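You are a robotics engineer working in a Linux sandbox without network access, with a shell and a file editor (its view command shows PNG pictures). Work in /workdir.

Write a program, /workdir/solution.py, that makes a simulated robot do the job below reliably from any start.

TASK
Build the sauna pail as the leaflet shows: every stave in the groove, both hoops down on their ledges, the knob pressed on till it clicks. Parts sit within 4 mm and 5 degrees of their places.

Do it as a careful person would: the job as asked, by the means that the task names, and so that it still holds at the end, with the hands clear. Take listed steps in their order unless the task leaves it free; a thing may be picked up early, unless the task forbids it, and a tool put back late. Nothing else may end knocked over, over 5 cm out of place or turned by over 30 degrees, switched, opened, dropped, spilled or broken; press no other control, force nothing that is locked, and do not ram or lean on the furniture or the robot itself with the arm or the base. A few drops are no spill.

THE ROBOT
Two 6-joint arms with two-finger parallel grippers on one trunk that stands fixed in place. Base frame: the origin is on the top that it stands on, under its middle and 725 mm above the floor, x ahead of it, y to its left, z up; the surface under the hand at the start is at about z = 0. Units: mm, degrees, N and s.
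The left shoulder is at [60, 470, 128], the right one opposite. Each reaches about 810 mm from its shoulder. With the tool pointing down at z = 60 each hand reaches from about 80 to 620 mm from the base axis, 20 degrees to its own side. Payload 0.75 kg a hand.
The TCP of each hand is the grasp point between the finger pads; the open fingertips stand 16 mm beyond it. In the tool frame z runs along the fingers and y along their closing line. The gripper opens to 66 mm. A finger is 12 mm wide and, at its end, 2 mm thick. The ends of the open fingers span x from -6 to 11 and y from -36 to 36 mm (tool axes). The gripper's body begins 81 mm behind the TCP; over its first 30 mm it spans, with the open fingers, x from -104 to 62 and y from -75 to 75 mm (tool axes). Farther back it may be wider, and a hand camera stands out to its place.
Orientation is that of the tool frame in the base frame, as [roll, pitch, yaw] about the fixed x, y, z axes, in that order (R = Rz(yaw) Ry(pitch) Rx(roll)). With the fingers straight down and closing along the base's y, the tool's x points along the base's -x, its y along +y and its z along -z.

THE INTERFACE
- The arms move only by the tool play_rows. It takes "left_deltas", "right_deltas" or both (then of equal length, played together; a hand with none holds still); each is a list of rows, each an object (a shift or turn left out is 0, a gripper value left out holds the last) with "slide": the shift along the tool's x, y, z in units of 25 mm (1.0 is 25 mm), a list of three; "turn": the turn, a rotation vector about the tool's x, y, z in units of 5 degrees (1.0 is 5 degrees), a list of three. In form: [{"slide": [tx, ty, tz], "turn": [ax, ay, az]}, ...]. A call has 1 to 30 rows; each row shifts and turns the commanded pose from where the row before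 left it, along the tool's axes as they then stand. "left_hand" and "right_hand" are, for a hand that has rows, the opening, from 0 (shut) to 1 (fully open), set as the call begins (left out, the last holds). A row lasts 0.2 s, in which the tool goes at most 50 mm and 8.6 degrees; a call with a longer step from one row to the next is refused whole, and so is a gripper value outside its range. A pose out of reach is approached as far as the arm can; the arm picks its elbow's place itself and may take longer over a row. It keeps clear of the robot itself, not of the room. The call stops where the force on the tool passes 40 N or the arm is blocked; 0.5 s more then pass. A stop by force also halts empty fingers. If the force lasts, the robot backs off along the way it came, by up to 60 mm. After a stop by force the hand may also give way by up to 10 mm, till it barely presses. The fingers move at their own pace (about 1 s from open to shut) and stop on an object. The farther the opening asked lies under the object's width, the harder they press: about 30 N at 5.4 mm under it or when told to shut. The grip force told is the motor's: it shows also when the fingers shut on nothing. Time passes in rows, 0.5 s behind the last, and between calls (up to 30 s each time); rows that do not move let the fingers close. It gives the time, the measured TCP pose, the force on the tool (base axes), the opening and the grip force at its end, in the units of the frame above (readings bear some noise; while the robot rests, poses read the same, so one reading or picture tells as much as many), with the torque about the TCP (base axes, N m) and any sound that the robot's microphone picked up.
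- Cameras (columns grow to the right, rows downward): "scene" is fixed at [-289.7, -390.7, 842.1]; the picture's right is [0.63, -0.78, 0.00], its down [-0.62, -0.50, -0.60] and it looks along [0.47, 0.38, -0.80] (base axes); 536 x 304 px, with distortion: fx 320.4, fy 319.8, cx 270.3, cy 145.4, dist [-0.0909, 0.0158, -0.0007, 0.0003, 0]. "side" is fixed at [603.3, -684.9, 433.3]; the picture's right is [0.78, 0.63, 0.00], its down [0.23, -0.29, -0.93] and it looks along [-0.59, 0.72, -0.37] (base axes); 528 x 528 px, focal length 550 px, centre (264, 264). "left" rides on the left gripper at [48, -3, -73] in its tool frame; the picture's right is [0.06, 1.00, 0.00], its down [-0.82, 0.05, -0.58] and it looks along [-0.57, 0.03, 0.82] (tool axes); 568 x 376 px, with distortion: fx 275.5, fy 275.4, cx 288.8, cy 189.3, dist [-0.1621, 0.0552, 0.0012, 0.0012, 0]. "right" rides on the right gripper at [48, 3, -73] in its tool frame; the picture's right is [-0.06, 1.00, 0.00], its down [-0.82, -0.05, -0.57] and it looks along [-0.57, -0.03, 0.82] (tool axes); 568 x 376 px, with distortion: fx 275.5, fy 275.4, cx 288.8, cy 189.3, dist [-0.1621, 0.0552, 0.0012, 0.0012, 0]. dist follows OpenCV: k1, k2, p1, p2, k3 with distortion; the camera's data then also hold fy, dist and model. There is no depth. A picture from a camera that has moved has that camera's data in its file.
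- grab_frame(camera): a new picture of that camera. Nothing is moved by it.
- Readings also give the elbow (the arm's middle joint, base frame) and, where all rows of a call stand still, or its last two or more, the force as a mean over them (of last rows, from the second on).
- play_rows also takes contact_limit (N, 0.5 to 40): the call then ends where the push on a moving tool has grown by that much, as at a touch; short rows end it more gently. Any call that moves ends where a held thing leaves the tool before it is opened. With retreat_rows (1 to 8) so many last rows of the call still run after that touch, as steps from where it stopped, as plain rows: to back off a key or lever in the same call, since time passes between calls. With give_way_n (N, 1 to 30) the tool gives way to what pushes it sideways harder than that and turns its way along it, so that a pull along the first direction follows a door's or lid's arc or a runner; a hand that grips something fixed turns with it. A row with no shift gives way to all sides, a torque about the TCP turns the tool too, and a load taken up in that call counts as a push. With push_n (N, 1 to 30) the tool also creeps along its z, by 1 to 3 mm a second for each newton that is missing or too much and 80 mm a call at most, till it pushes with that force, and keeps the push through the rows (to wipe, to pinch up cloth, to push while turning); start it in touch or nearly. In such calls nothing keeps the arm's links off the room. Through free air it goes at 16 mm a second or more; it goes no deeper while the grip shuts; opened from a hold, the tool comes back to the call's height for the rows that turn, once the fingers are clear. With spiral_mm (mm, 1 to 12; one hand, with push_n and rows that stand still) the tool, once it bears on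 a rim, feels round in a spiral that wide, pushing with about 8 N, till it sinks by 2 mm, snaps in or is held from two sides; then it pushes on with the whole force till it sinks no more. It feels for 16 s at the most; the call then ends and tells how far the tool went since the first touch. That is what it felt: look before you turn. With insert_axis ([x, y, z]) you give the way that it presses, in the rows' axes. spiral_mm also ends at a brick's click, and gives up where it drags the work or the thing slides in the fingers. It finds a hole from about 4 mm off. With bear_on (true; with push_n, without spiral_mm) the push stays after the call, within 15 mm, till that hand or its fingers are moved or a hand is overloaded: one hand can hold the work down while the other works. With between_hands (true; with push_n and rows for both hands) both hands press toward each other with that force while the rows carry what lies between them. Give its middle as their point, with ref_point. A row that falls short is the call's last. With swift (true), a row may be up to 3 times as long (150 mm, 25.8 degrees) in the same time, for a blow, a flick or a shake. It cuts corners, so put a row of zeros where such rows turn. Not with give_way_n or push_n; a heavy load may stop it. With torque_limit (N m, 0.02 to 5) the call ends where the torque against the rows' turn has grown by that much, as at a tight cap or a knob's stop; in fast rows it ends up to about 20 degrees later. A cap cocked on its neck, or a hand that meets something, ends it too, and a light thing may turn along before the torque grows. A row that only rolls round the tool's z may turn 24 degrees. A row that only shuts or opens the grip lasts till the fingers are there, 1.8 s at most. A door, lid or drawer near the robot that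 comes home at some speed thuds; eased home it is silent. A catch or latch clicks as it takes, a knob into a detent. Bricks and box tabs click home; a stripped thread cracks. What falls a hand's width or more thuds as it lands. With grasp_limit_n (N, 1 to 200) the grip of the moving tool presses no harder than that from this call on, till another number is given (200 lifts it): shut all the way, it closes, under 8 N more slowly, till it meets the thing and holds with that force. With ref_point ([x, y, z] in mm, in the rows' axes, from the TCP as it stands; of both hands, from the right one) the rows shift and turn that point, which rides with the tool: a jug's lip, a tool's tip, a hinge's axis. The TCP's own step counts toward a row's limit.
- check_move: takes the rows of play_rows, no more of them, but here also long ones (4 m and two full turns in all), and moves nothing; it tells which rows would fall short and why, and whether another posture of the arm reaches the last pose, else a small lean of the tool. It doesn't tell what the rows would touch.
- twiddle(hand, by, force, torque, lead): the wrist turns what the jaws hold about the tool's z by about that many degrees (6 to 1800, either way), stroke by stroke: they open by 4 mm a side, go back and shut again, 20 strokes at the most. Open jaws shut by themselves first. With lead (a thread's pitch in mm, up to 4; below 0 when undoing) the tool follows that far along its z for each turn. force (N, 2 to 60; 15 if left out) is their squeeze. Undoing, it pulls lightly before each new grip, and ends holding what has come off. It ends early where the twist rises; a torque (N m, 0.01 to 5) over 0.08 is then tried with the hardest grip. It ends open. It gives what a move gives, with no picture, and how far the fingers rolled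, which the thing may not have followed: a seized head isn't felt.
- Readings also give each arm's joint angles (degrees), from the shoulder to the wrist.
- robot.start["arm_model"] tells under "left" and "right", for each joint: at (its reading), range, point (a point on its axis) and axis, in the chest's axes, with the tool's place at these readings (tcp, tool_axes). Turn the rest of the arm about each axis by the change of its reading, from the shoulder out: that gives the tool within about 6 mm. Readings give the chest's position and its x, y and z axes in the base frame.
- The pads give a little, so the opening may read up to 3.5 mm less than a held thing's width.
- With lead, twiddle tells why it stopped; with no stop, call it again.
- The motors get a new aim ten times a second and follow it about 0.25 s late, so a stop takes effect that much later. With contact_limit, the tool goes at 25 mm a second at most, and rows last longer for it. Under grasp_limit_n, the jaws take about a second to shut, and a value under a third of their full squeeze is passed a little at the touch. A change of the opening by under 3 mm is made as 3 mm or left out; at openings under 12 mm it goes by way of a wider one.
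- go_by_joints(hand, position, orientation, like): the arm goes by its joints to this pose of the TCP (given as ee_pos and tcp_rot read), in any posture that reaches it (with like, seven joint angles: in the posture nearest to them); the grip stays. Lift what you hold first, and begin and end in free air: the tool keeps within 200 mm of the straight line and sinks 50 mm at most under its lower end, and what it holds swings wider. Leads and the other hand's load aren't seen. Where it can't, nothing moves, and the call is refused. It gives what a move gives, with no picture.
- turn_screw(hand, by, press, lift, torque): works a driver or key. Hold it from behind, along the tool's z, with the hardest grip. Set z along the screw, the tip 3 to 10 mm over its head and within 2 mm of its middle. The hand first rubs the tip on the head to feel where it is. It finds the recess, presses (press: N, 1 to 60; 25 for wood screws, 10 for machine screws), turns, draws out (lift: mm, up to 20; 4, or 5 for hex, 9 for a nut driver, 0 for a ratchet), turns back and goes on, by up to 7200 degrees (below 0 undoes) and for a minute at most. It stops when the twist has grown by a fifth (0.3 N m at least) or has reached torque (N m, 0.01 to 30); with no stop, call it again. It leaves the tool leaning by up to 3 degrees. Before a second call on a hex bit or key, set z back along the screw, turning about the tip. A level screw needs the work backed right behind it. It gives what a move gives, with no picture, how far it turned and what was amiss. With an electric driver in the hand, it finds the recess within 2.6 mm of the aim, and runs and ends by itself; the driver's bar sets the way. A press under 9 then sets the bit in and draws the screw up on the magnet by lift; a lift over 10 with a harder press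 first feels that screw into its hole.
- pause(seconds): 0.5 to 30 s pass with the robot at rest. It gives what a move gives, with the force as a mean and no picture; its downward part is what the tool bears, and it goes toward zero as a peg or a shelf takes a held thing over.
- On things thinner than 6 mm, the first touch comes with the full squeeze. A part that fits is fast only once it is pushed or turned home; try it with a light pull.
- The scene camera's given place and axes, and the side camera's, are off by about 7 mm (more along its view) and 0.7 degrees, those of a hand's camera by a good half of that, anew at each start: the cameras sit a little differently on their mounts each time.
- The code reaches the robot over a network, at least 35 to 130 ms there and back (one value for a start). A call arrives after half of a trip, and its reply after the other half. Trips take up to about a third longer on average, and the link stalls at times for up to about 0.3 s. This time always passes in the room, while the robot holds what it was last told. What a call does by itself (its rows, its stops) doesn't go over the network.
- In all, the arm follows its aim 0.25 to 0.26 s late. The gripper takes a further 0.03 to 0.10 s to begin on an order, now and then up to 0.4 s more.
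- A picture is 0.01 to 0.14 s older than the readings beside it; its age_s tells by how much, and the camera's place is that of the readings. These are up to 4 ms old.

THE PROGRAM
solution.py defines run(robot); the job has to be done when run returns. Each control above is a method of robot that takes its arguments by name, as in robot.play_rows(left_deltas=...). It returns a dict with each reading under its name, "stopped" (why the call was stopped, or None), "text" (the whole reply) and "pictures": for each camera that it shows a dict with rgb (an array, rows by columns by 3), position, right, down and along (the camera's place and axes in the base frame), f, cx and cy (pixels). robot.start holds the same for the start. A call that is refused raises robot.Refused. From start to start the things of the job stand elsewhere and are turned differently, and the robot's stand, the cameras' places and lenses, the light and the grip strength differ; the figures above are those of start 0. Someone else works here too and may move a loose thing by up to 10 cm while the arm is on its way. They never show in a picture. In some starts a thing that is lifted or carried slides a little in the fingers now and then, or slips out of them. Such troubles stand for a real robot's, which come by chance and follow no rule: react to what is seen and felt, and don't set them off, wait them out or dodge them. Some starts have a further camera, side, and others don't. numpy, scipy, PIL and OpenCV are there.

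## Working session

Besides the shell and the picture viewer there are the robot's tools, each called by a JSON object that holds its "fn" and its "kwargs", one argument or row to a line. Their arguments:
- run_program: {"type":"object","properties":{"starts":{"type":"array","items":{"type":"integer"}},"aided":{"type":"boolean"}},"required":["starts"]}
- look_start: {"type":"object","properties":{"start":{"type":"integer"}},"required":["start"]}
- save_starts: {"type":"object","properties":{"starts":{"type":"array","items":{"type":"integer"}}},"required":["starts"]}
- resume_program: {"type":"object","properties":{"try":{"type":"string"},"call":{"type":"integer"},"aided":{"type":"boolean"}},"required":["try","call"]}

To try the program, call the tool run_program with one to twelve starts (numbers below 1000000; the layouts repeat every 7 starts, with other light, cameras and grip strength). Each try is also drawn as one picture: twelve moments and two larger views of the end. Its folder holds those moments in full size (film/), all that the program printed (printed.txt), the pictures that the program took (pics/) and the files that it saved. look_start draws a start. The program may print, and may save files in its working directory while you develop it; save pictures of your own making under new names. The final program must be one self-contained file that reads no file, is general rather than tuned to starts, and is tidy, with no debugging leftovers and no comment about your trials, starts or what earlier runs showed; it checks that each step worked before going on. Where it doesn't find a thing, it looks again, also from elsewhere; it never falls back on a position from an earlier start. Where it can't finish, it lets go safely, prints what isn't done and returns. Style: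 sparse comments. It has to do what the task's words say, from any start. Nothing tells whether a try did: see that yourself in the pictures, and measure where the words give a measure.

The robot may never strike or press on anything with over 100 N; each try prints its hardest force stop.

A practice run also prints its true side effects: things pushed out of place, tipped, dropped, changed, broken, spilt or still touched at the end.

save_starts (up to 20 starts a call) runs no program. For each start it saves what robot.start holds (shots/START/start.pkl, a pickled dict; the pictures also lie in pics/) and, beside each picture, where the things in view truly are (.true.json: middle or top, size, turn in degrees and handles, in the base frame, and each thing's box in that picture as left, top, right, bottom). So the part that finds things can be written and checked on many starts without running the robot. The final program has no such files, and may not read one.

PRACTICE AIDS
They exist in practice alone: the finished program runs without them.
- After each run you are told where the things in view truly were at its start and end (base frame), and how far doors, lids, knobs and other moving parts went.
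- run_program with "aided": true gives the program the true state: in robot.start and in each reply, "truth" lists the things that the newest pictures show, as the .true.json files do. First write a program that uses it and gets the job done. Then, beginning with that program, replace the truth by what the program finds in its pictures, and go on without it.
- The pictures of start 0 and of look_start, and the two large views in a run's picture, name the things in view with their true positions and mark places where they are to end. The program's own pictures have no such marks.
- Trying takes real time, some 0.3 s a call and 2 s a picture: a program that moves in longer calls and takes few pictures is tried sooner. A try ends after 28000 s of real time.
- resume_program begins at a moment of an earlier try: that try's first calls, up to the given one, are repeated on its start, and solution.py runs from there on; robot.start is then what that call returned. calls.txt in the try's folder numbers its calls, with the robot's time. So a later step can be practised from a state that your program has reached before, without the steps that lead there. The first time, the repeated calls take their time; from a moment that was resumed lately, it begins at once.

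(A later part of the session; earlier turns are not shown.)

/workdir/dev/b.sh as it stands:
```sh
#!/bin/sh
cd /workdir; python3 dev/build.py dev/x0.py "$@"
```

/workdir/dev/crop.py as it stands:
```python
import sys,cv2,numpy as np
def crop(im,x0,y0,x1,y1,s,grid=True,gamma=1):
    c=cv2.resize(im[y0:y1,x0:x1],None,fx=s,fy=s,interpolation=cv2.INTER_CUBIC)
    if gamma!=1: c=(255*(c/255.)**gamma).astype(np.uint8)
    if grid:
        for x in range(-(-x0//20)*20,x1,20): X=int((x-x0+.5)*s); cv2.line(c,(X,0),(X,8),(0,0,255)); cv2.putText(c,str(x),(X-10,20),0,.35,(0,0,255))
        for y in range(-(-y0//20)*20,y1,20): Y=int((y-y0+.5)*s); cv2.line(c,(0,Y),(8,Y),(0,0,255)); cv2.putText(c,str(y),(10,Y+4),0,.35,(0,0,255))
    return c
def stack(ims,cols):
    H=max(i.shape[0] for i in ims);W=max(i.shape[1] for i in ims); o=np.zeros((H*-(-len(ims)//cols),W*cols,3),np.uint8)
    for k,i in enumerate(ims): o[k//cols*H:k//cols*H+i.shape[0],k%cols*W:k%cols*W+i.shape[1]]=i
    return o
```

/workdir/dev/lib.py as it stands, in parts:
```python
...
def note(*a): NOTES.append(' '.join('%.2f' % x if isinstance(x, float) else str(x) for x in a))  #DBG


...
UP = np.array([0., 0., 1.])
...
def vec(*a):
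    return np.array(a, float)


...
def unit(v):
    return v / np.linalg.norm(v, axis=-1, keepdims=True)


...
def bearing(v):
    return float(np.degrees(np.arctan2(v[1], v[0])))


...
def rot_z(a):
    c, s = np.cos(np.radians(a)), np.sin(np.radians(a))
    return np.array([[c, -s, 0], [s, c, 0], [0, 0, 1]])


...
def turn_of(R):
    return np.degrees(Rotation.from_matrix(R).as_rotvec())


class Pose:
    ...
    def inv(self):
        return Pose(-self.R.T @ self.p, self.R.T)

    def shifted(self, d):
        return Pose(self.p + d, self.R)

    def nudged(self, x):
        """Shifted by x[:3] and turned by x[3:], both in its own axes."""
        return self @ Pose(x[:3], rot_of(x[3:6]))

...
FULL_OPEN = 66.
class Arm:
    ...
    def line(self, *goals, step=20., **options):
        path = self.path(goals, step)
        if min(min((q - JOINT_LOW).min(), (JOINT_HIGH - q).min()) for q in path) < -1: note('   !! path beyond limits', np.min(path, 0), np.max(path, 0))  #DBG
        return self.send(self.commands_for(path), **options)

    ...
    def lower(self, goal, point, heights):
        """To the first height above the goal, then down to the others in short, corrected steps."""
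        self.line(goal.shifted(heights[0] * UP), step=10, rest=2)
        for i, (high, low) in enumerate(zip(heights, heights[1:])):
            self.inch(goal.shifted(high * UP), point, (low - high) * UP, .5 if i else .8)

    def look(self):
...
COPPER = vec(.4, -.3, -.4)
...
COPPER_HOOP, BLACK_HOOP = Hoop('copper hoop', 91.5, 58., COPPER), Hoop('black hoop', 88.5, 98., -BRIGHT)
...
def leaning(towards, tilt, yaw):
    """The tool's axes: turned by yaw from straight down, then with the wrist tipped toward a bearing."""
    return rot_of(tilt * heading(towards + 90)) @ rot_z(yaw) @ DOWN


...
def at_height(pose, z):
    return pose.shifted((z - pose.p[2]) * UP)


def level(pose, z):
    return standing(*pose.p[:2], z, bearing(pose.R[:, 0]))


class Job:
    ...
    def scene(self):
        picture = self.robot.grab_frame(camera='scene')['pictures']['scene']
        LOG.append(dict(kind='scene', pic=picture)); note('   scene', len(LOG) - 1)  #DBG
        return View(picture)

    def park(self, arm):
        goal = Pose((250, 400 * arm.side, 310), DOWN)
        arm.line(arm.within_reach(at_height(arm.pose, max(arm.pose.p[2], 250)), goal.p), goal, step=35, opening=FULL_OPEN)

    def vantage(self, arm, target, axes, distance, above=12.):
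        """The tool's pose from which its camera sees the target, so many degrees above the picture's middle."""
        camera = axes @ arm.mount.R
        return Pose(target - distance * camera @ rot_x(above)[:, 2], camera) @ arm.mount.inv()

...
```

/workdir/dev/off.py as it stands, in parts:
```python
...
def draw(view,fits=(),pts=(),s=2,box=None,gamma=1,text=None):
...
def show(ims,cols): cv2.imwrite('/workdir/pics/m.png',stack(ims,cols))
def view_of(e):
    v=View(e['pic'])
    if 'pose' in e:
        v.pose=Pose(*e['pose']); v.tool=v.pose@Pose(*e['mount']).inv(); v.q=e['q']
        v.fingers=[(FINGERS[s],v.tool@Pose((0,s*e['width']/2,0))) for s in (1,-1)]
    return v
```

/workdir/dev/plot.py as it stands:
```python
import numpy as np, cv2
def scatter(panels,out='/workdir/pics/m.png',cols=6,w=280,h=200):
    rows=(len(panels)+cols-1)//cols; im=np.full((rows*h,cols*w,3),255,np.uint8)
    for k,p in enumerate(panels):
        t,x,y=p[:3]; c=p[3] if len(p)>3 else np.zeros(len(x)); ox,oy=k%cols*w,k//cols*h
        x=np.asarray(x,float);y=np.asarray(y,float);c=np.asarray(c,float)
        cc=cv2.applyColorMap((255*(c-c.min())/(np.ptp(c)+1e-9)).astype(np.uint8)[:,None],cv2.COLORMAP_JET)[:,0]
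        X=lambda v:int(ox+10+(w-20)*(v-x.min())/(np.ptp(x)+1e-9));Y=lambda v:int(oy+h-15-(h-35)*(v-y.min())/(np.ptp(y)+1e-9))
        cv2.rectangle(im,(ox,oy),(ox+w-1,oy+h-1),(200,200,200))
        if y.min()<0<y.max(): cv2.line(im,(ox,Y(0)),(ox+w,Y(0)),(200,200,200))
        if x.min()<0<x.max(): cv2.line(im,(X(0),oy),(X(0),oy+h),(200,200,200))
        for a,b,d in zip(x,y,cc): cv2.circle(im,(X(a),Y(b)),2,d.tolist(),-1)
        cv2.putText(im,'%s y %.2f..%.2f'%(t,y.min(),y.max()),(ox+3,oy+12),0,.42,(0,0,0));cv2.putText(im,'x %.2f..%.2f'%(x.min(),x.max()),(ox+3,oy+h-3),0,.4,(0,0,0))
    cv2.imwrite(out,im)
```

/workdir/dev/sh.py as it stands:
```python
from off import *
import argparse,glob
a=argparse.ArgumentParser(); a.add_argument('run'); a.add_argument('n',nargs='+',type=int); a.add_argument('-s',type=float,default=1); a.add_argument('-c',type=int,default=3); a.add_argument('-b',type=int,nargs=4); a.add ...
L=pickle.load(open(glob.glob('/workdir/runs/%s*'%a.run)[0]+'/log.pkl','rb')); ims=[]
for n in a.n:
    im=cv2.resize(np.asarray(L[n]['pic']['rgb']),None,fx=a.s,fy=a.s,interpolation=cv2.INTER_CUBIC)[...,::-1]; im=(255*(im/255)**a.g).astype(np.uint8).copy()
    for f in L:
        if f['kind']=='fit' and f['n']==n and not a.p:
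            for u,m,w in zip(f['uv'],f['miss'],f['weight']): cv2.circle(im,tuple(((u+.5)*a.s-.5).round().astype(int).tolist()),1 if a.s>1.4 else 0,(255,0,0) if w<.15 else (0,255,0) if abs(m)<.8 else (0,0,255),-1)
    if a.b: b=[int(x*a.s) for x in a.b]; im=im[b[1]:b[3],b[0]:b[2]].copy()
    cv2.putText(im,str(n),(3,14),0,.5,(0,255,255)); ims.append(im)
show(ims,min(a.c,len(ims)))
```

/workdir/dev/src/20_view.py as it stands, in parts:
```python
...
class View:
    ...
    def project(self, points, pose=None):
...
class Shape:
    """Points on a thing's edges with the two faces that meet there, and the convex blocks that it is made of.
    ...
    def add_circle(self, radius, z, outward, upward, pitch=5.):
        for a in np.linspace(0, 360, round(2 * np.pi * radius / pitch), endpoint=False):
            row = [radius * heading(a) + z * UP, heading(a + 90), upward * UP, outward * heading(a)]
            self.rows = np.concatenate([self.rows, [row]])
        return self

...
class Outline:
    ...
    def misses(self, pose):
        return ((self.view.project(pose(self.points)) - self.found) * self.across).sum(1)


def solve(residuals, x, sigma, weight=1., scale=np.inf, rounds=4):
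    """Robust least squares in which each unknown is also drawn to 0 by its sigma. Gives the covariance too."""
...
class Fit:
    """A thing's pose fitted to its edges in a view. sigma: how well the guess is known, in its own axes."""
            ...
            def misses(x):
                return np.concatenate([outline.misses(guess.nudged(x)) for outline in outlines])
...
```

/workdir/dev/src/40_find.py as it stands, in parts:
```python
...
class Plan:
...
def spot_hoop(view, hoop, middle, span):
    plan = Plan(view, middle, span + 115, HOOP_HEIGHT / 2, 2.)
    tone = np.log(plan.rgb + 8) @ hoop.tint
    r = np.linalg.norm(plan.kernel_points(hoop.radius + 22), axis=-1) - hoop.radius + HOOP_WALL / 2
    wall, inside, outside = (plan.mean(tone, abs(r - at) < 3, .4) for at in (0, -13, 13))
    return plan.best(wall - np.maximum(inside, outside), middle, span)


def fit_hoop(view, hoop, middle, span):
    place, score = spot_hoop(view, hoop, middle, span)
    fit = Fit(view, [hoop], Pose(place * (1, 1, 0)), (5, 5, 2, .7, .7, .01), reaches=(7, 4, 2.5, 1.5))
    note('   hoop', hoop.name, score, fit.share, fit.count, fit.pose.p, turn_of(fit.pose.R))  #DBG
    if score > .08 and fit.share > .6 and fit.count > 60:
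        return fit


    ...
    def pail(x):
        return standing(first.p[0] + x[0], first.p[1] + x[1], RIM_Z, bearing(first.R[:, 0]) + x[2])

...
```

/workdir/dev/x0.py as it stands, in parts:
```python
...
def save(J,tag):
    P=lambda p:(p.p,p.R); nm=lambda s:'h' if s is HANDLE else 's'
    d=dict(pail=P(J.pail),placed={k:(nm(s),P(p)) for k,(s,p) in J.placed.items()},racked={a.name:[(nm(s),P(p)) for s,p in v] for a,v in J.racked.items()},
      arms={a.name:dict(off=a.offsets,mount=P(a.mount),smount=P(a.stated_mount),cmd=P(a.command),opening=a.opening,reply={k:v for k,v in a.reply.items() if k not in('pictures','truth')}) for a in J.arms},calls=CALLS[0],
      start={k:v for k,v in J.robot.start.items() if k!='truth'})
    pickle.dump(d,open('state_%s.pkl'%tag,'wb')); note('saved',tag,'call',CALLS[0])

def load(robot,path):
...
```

View /workdir/pics/m.png

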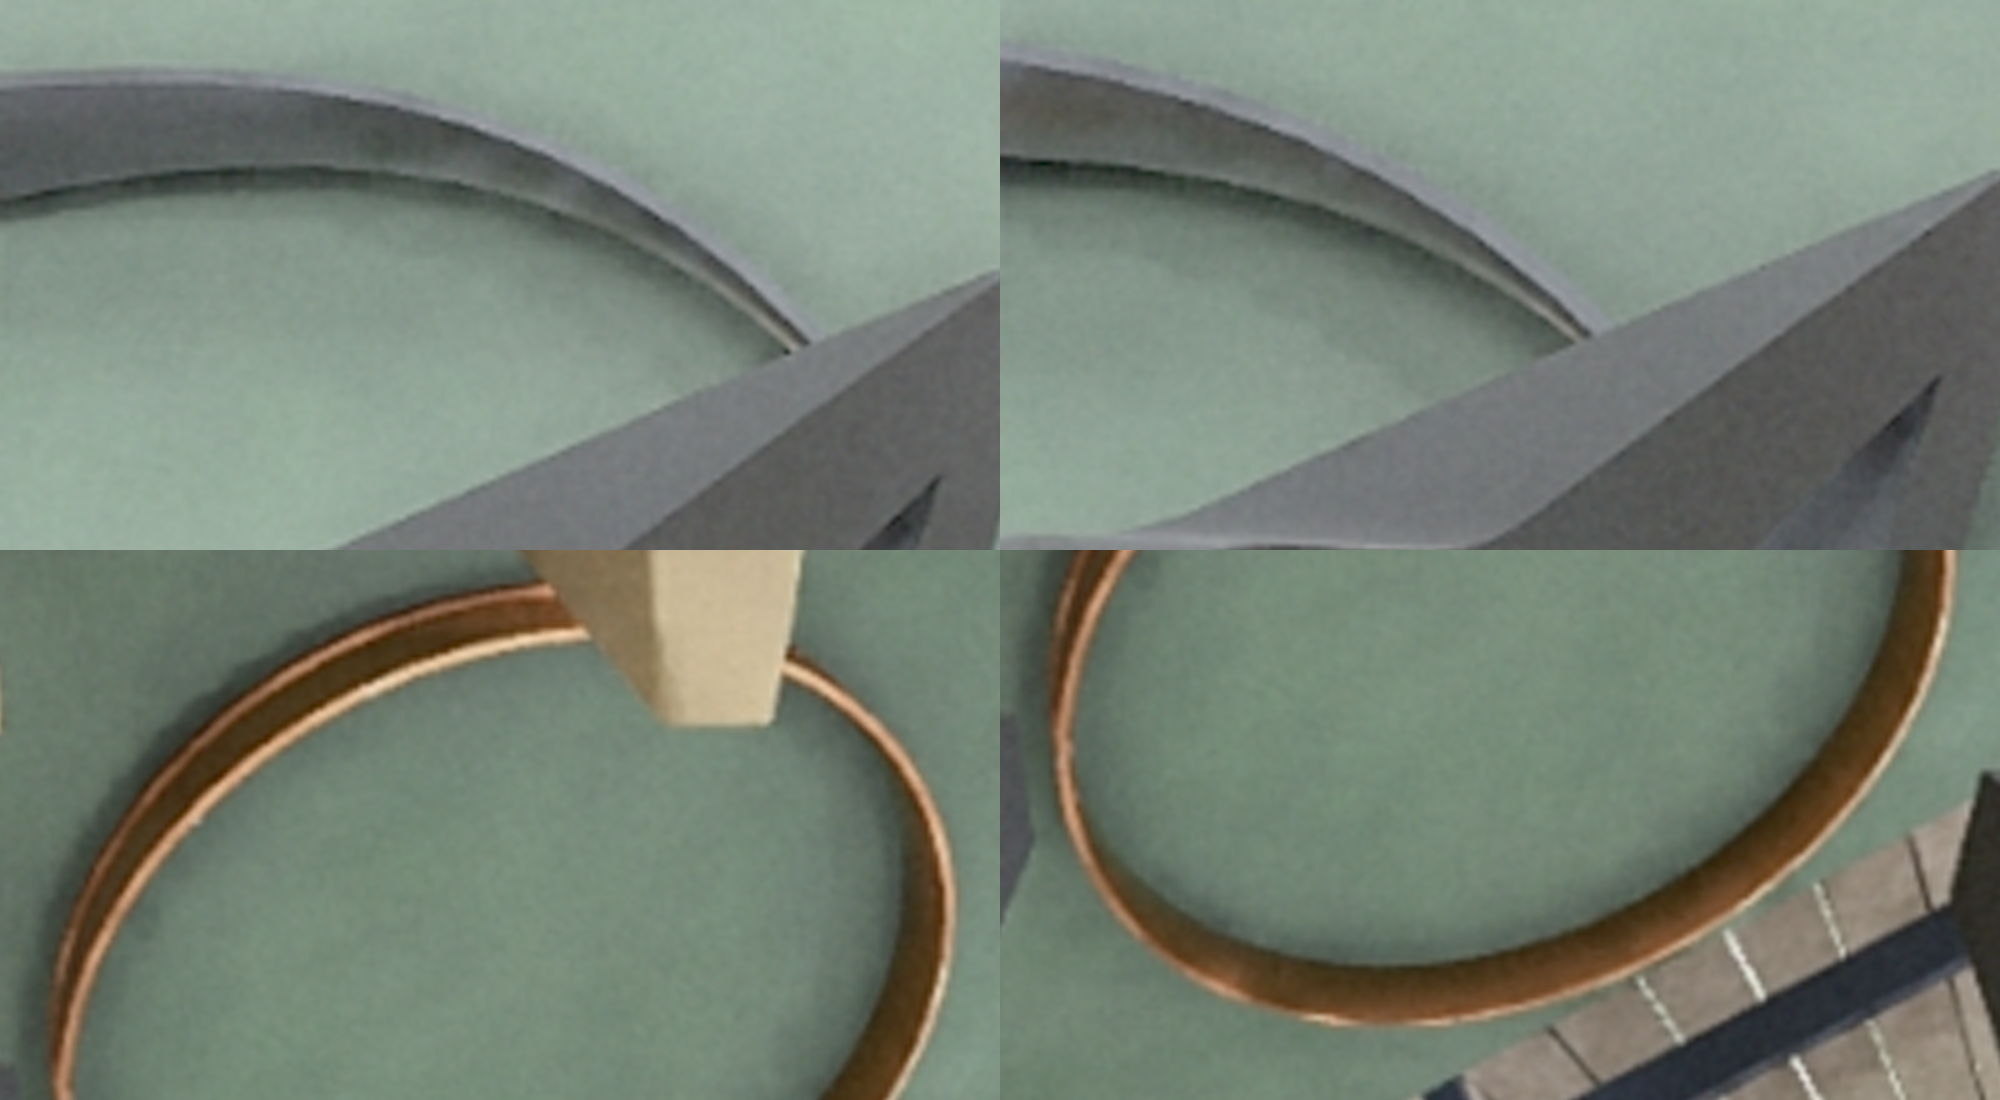

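```bash
cd /workdir/dev; cat > src/60_hoops.py <<'EOF'

    # ------------------------------------------------------------ hoops

    def find_hoop(self, arm, hoop):
        middle, score = spot_hoop(self.scene(), hoop, vec(70, 240 * arm.side, 0), 170)
        note('scene hoop', middle, score)  #DBG
        goals = (self.vantage(arm, middle, leaning(0, tilt, 0), 280, 14) for tilt in range(10, 50, 5))
        arm.line(next(goal for goal in goals if arm.slack(goal) > 1), step=30, rest=2, opening=FULL_OPEN)
        return level(fit_hoop(arm.look(), hoop, middle, 110).pose, 0)

    def plan_hoop(self, arm, hoop, pose):
        options = []
        for towards, side, tilt in itertools.product(range(-90, 91, 10), (1, -1), range(0, 31, 5)):
            grip = Pose(R=rot_z(towards - bearing(pose.R[:, 0]))) @ Pose((hoop.radius - 1.5, 0, 24), leaning(90 * side, tilt, 90 * side - 180))
            slack = min(arm.slack((pose @ grip).shifted(z * UP)) for z in (0, 60))
            options.append((tilt + abs(towards) / 10 + 20 * max(3 - slack, 0), slack, towards, side, tilt, grip))
        best = min(options, key=lambda option: option[0])
        note('== hoop', best[:5])  #DBG
        return best[-1]
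EOF
sed -i 's/fit.share > .6 and fit.count > 60/fit.share > .4 and fit.count > 60/' src/40_find.py
cat > x6.py <<'EOF'

def run(robot):
    J=load(robot,'/workdir/runs/018_start1/state_staves.pkl'); L,R=J.arms
    c=J.pail.p*(1,1,0)
    def see(arm,target,towards,tilt,yaw,d,above=14):
        g=J.vantage(arm,target,leaning(towards,tilt,yaw),d,above); note('see',g.p,arm.slack(g))
        if arm.slack(g)>0: arm.line(g,step=25,rest=2); return arm.look()
    see(R,c+(0,0,110),-90,15,90,260)
    see(R,c+(0,-60,100),-90,40,90,200)
    see(R,c+(0,-88,90),-90,50,90,140)
    R.line(at_height(R.pose,240)); 
    see(R,J.pail(vec(80,0,150)),-75,40,105,140)
    J.park(R)
    pose=J.find_hoop(L,COPPER_HOOP); grip=J.plan_hoop(L,COPPER_HOOP,pose)
    L.line((pose@grip).shifted(130*UP),(pose@grip).shifted(40*UP),step=25,opening=24,rest=2)
    f=Fit(L.look(),[COPPER_HOOP],pose,(4,4,2,.5,.5,.01),reaches=(8,5,3,1.5)); note(f.share,f.count,f.pose.p-pose.p)
    pose=f.pose
    L.lower(pose@grip,vec(0,0,12),(20,12,6,0)); L.look(); note('width',L.grip(0)); L.look()
    held=L.pose.inv()@pose
    L.line(L.pose.shifted(25*UP),step=6,rest=2); L.look(); note('width',L.width)
    b=bearing((pose@grip).p-pose.p)
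    def hoop_at(p,bb): return Pose(p,rot_z(bb-b)@pose.R)@held.inv()
    L.line(hoop_at(pose.p+(0,0,70),b),hoop_at(vec(190,220,150),45),hoop_at(vec(220,150,225),90),hoop_at(c+(5,0,225),90),step=15,rest=2); L.look(); note('width',L.width)
    save(J,'over'); pickle.dump((held.p,held.R),open('held.pkl','wb'))
    see(R,c+(0,0,200),-90,30,90,260)
    see(R,c+(0,-88,232),-90,55,90,130)
    see(R,c+(0,-88,232),-90,75,90,110,20)
    see(R,c+(0,0,200),-90,30,90,260)
    save(J,'seen')
EOF
./b.sh dev/x6.py
```

```text
(no output)
```

```bash
cd /workdir; tail -3 runs/018_start1/calls.txt | cut -c1-200; cat runs/018_start1/printed.txt | tail -5
```

```text
419 610.8 s play_rows
420 617.4 s play_rows
421 618.3 s play_rows
```

{"fn": "resume_program", "kwargs": {
  "try": "018_start1",
  "call": 421,
  "aided": true
}}

```text
start 1: the program ran to its end; ended at 682 s after 35 calls; force stops 0; side effects: sp wide is still touched; picture: runs/019_start1/film.png
truly, at the start (base frame, mm): pail bottom middle [207.0, -26.0, 16.0], turned -95.0 degrees; handle stave middle [319.0, 233.0, 111.0], turned -106.0 degrees; stave middle [306.0, 185.0, 76.0], turned -106.0 degrees; stave middle [292.0, 137.0, 76.0], turned -106.0 degrees; stave middle [261.0, 249.0, 76.0], turned -106.0 degrees; stave middle [248.0, 201.0, 76.0], turned -106.0 degrees; stave middle [234.0, 153.0, 76.0], turned -106.0 degrees; stave middle [323.0, -232.0, 76.0], turned -93.0 degrees; stave middle [321.0, -282.0, 76.0], turned -93.0 degrees; stave middle [319.0, -332.0, 76.0], turned -93.0 degrees; stave middle [263.0, -229.0, 76.0], turned -93.0 degrees; stave middle [261.0, -279.0, 76.0], turned -93.0 degrees; stave middle [259.0, -329.0, 76.0], turned -93.0 degrees; copper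 hoop middle [73.0, 193.0, 9.0], turned -90.0 degrees; black hoop middle [71.0, -279.0, 9.0], turned -100.0 degrees; grip knob middle [67.0, -137.0, 14.0], turned -73.0 degrees
truly, at the end (base frame, mm): pail bottom middle [246.0, -22.0, 16.0], turned -74.0 degrees; handle stave middle [326.0, 2.0, 105.0], turned 17.0 degrees; stave middle [166.0, 0.0, 70.0], turned 166.0 degrees; stave middle [266.0, 58.0, 70.0], turned 75.0 degrees; stave middle [187.0, 37.0, 70.0], turned 135.0 degrees; stave middle [224.0, 58.0, 70.0], turned 105.0 degrees; stave middle [303.0, 38.0, 70.0], turned 46.0 degrees; stave middle [228.0, -104.0, 70.0], turned -104.0 degrees; stave middle [307.0, -78.0, 70.0], turned -43.0 degrees; stave middle [327.0, -41.0, 70.0], turned -14.0 degrees; stave middle [165.0, -44.0, 70.0], turned -164.0 degrees; stave middle [188.0, -82.0, 70.0], turned -134.0 degrees; stave middle [270.0, -102.0, 70.0], turned -74.0 degrees; copper hoop middle [245.0, -22.0, 232.0], turned -5.0 degrees; black hoop middle [71.0, -279.0, 9.0], turned -100.0 degrees; grip knob middle [67.0, -137.0, 14.0], turned -73.0 degrees
```

```bash
cd /workdir/dev; cat ../runs/019_start1/notes.txt; python3 sh.py 019 $(grep -o "pic [0-9]*" ../runs/019_start1/notes.txt | cut -d' ' -f2) -c 4 -s 0.85
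```

```text
see [ 238.17 -111.04  258.18] 17.68
   pic 3 right call 423
see [ 239.69 -172.88  169.26] 34.38
   pic 7 right call 425
see [ 241.21 -154.69  123.89] 31.87
   pic 11 right call 427
see [326.49 -37.34 222.89] 31.73
   pic 17 right call 430
   scene 21
scene hoop [ 71. 191.   9.] 0.23635244
   pic 25 left call 434
   hoop copper hoop 0.40125573 0.55 122 [ 72.14 190.61  -1.49] [ 0.48 -0.62 -0.  ]
== hoop (0.0, 4.965177292975298, 0, 1, 0)
   pic 30 left call 436
0.35 16 [-2.87 -0.06 -0.89]
     inch [-0. -0. -8.] -> [-0.02  0.24  0.33] [-0.06 -0.1   0.38]
     inch [-0. -0. -6.] -> [ 0.13  0.02 -0.71] [ 0.04 -0.13  0.27]
     inch [-0. -0. -6.] -> [ 0.28 -0.07  0.32] [-0.06 -0.23  0.21]
   pic 41 left call 441
width 2.20
   pic 45 left call 443
   pic 49 left call 445
width 2.50
   pic 55 left call 448
width 2.50
saved over call 448
see [ 238.17 -146.45  320.83] 26.12
   pic 59 right call 450
see [ 241.47 -147.76  259.79] 36.43
   pic 63 right call 452
see [ 242.65 -136.01  259.91] 39.91
   pic 67 right call 454
see [ 238.17 -146.45  320.83] 26.12
   pic 71 right call 456
saved seen call 456
```

View /workdir/pics/m.png

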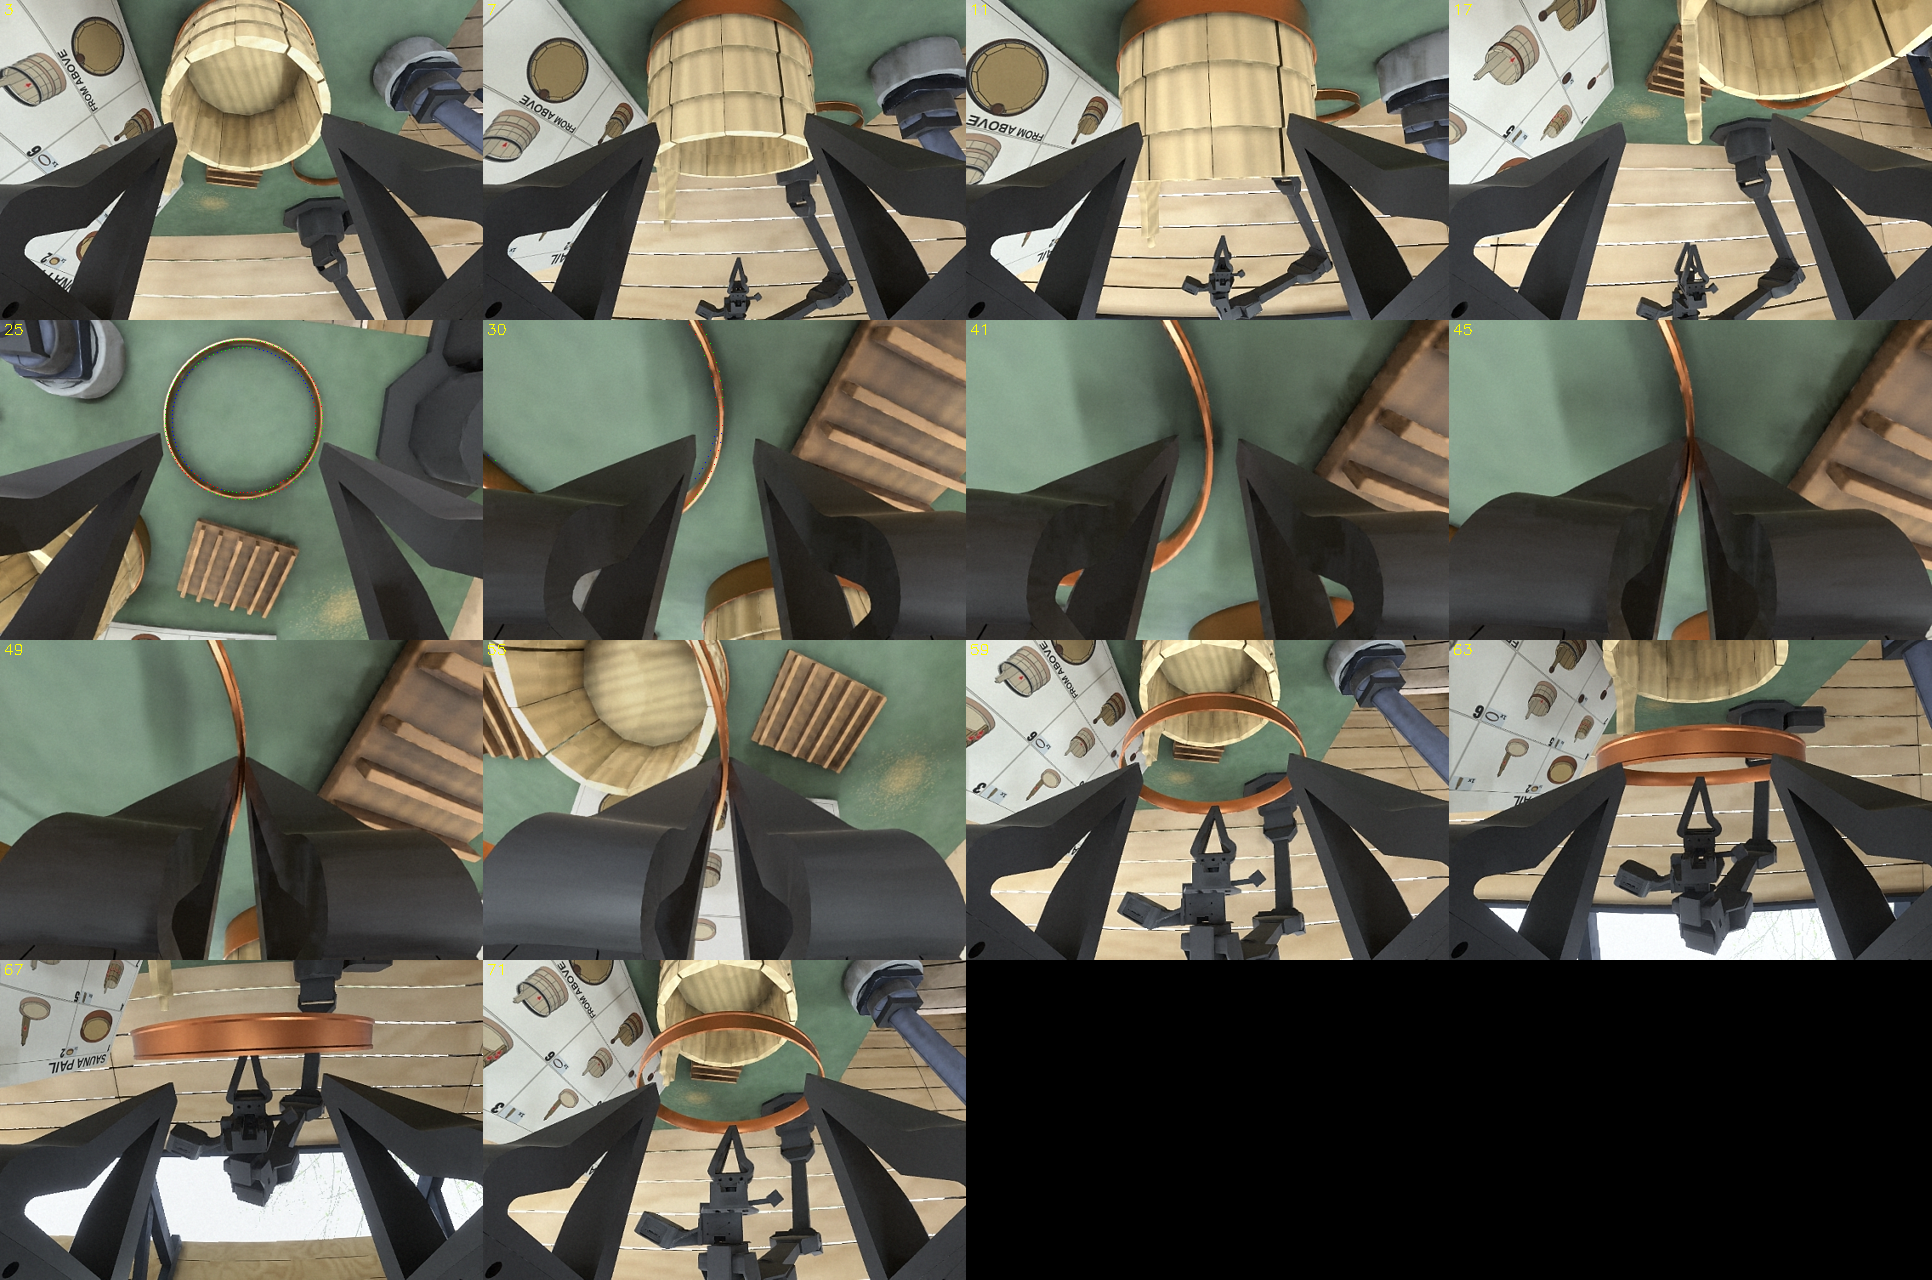

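```bash
cd /workdir/dev; cat > t6.py <<'EOF'
from off import *
L=pickle.load(open('/workdir/runs/019_start1/log.pkl','rb'))
ims=[draw(view_of(L[67]),s=6,box=(140,50,300,130)),draw(view_of(L[63]),s=6,box=(160,95,320,175)),draw(view_of(L[11]),s=6,box=(160,30,320,110)),draw(view_of(L[17]),s=6,box=(220,100,380,180)),
draw(view_of(L[7]),s=6,box=(160,10,320,90)),draw(view_of(L[41]),s=6,box=(200,0,360,80))]
show(ims,2)
EOF
python3 t6.py
```

```text
(no output)
```

View /workdir/pics/m.png

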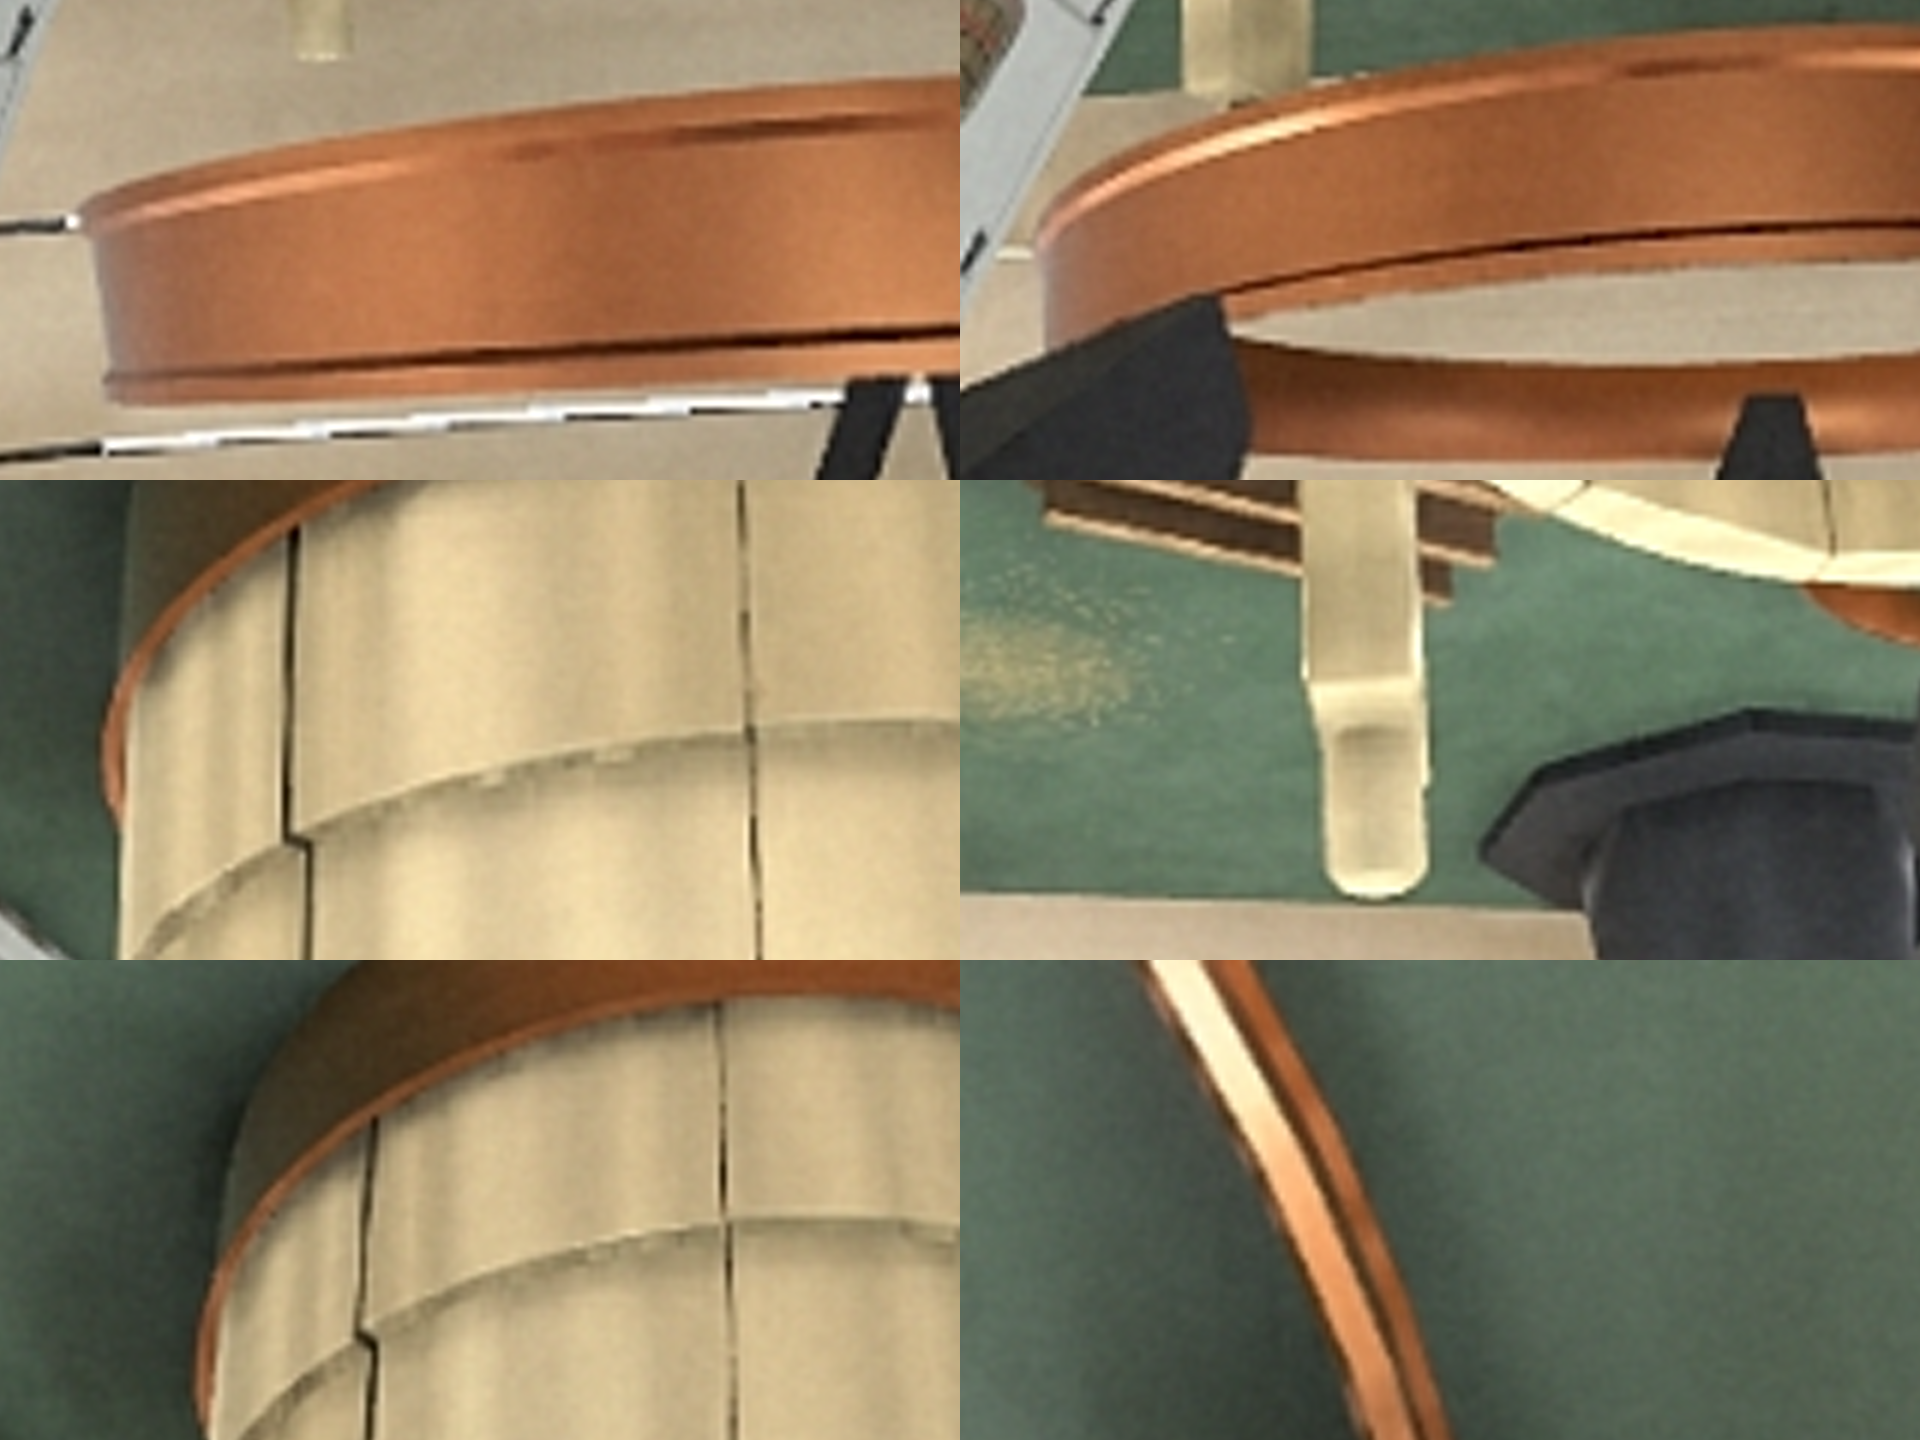

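```bash
cd /workdir/dev; cat > t7.py <<'EOF'
from off import *
L=pickle.load(open('/workdir/runs/019_start1/log.pkl','rb'))
def mk(P):
    ro,zt,zb,rit,rib,zib=P
    return [Shape(tint=COPPER).add_circle(r,z,o,u) for r,z,o,u in ((ro,zt,1,1),(ro,zb,1,-1),(rit,18,-1,1),(rib,zib,-1,-1))]
P=vec(91.5,17.3,.7,89.3,89.3,1)
views=[(25,Pose((72,190.6,0))),(30,Pose((70,190.6,0))),(41,Pose((70,190.6,0))),(59,Pose((243,-25,223))),(63,Pose((243,-25,223))),(71,Pose((243,-25,223))),(67,Pose((243,-25,223)))]
V=[view_of(L[n]) for n,_ in views]; poses=[p for _,p in views]
for it in range(3):
    F=[Fit(v,mk(P),p,(3,3,3,1.5,1.5,.01),reaches=(8,5,3,2) if it==0 else (3,2)) for v,p in zip(V,poses)]
    poses=[f.pose for f in F]
    for (n,_),f in zip(views,F):
        print(n,round(f.share,2),f.pose.p,turn_of(f.pose.R),[(len(o.points),round(float(np.median(o.misses(f.pose)[o.weight>.2])),2)) if (o.weight>.2).any() else None for o in f.outlines])
    def res(x):
        Q=P+x[:6]; out=[]
        for i,f in enumerate(F):
            pose=f.pose.nudged(np.r_[x[6+5*i:11+5*i],0])
            for o,(r,z) in zip(f.outlines,((Q[0],Q[1]),(Q[0],Q[2]),(Q[3],18),(Q[4],Q[5]))):
                if len(o.points):
                    pts=np.c_[unit(o.points[:,:2])*r,np.full(len(o.points),z)]
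                    out.append(((o.view.project(pose(pts))-o.found)*o.across).sum(1))
        return np.concatenate(out)
    w=np.concatenate([o.weight for f in F for o in f.outlines])
    x,S=solve(res,np.zeros(6+5*len(F)),[.01,1,1,2,2,2]+[3,3,3,1,1]*len(F),2*w,.7)
    P=P+x[:6]; print(P,np.sqrt(np.diag(S))[:6])
EOF
python3 t7.py | tail -9
```

```text
[91.5  17.54  0.89 89.12 89.9  -0.12] [0.01 0.2  0.17 0.13 0.15 0.25]
25 0.63 [ 71.03 191.13  -1.95] [-2.39 -3.57 -0.  ] [(114, -0.02), None, None, (113, 0.21)]
30 0.52 [ 69.14 189.85  -1.93] [-2.34  0.15 -0.  ] [(12, 0.48), (11, -0.33), (12, 0.29), (13, 1.11)]
41 0.82 [ 69.59 189.75   4.29] [1.12 1.22 0.  ] [(17, -0.17), (8, -0.03), (9, -0.07), (15, -0.04)]
59 0.77 [243.27 -23.86 221.82] [ 1.92 -0.46  0.  ] [(47, -0.09), (40, -0.01), (40, -0.05), (52, -0.09)]
63 0.76 [242.73 -28.23 223.5 ] [1.27 0.1  0.  ] [(37, 0.11), (41, -0.18), (17, -0.12), (54, 0.04)]
71 0.76 [242.8  -24.88 221.66] [ 1.87 -0.39  0.  ] [(47, -0.06), (40, 0.0), (40, -0.07), (53, -0.06)]
67 0.38 [246.37 -35.3  224.99] [ 2.55 -0.59 -0.  ] [(37, -0.03), (39, -0.03), (70, 0.1), None]
[91.5  17.53  0.89 89.06 89.85 -0.12] [0.01 0.2  0.17 0.13 0.15 0.26]
```

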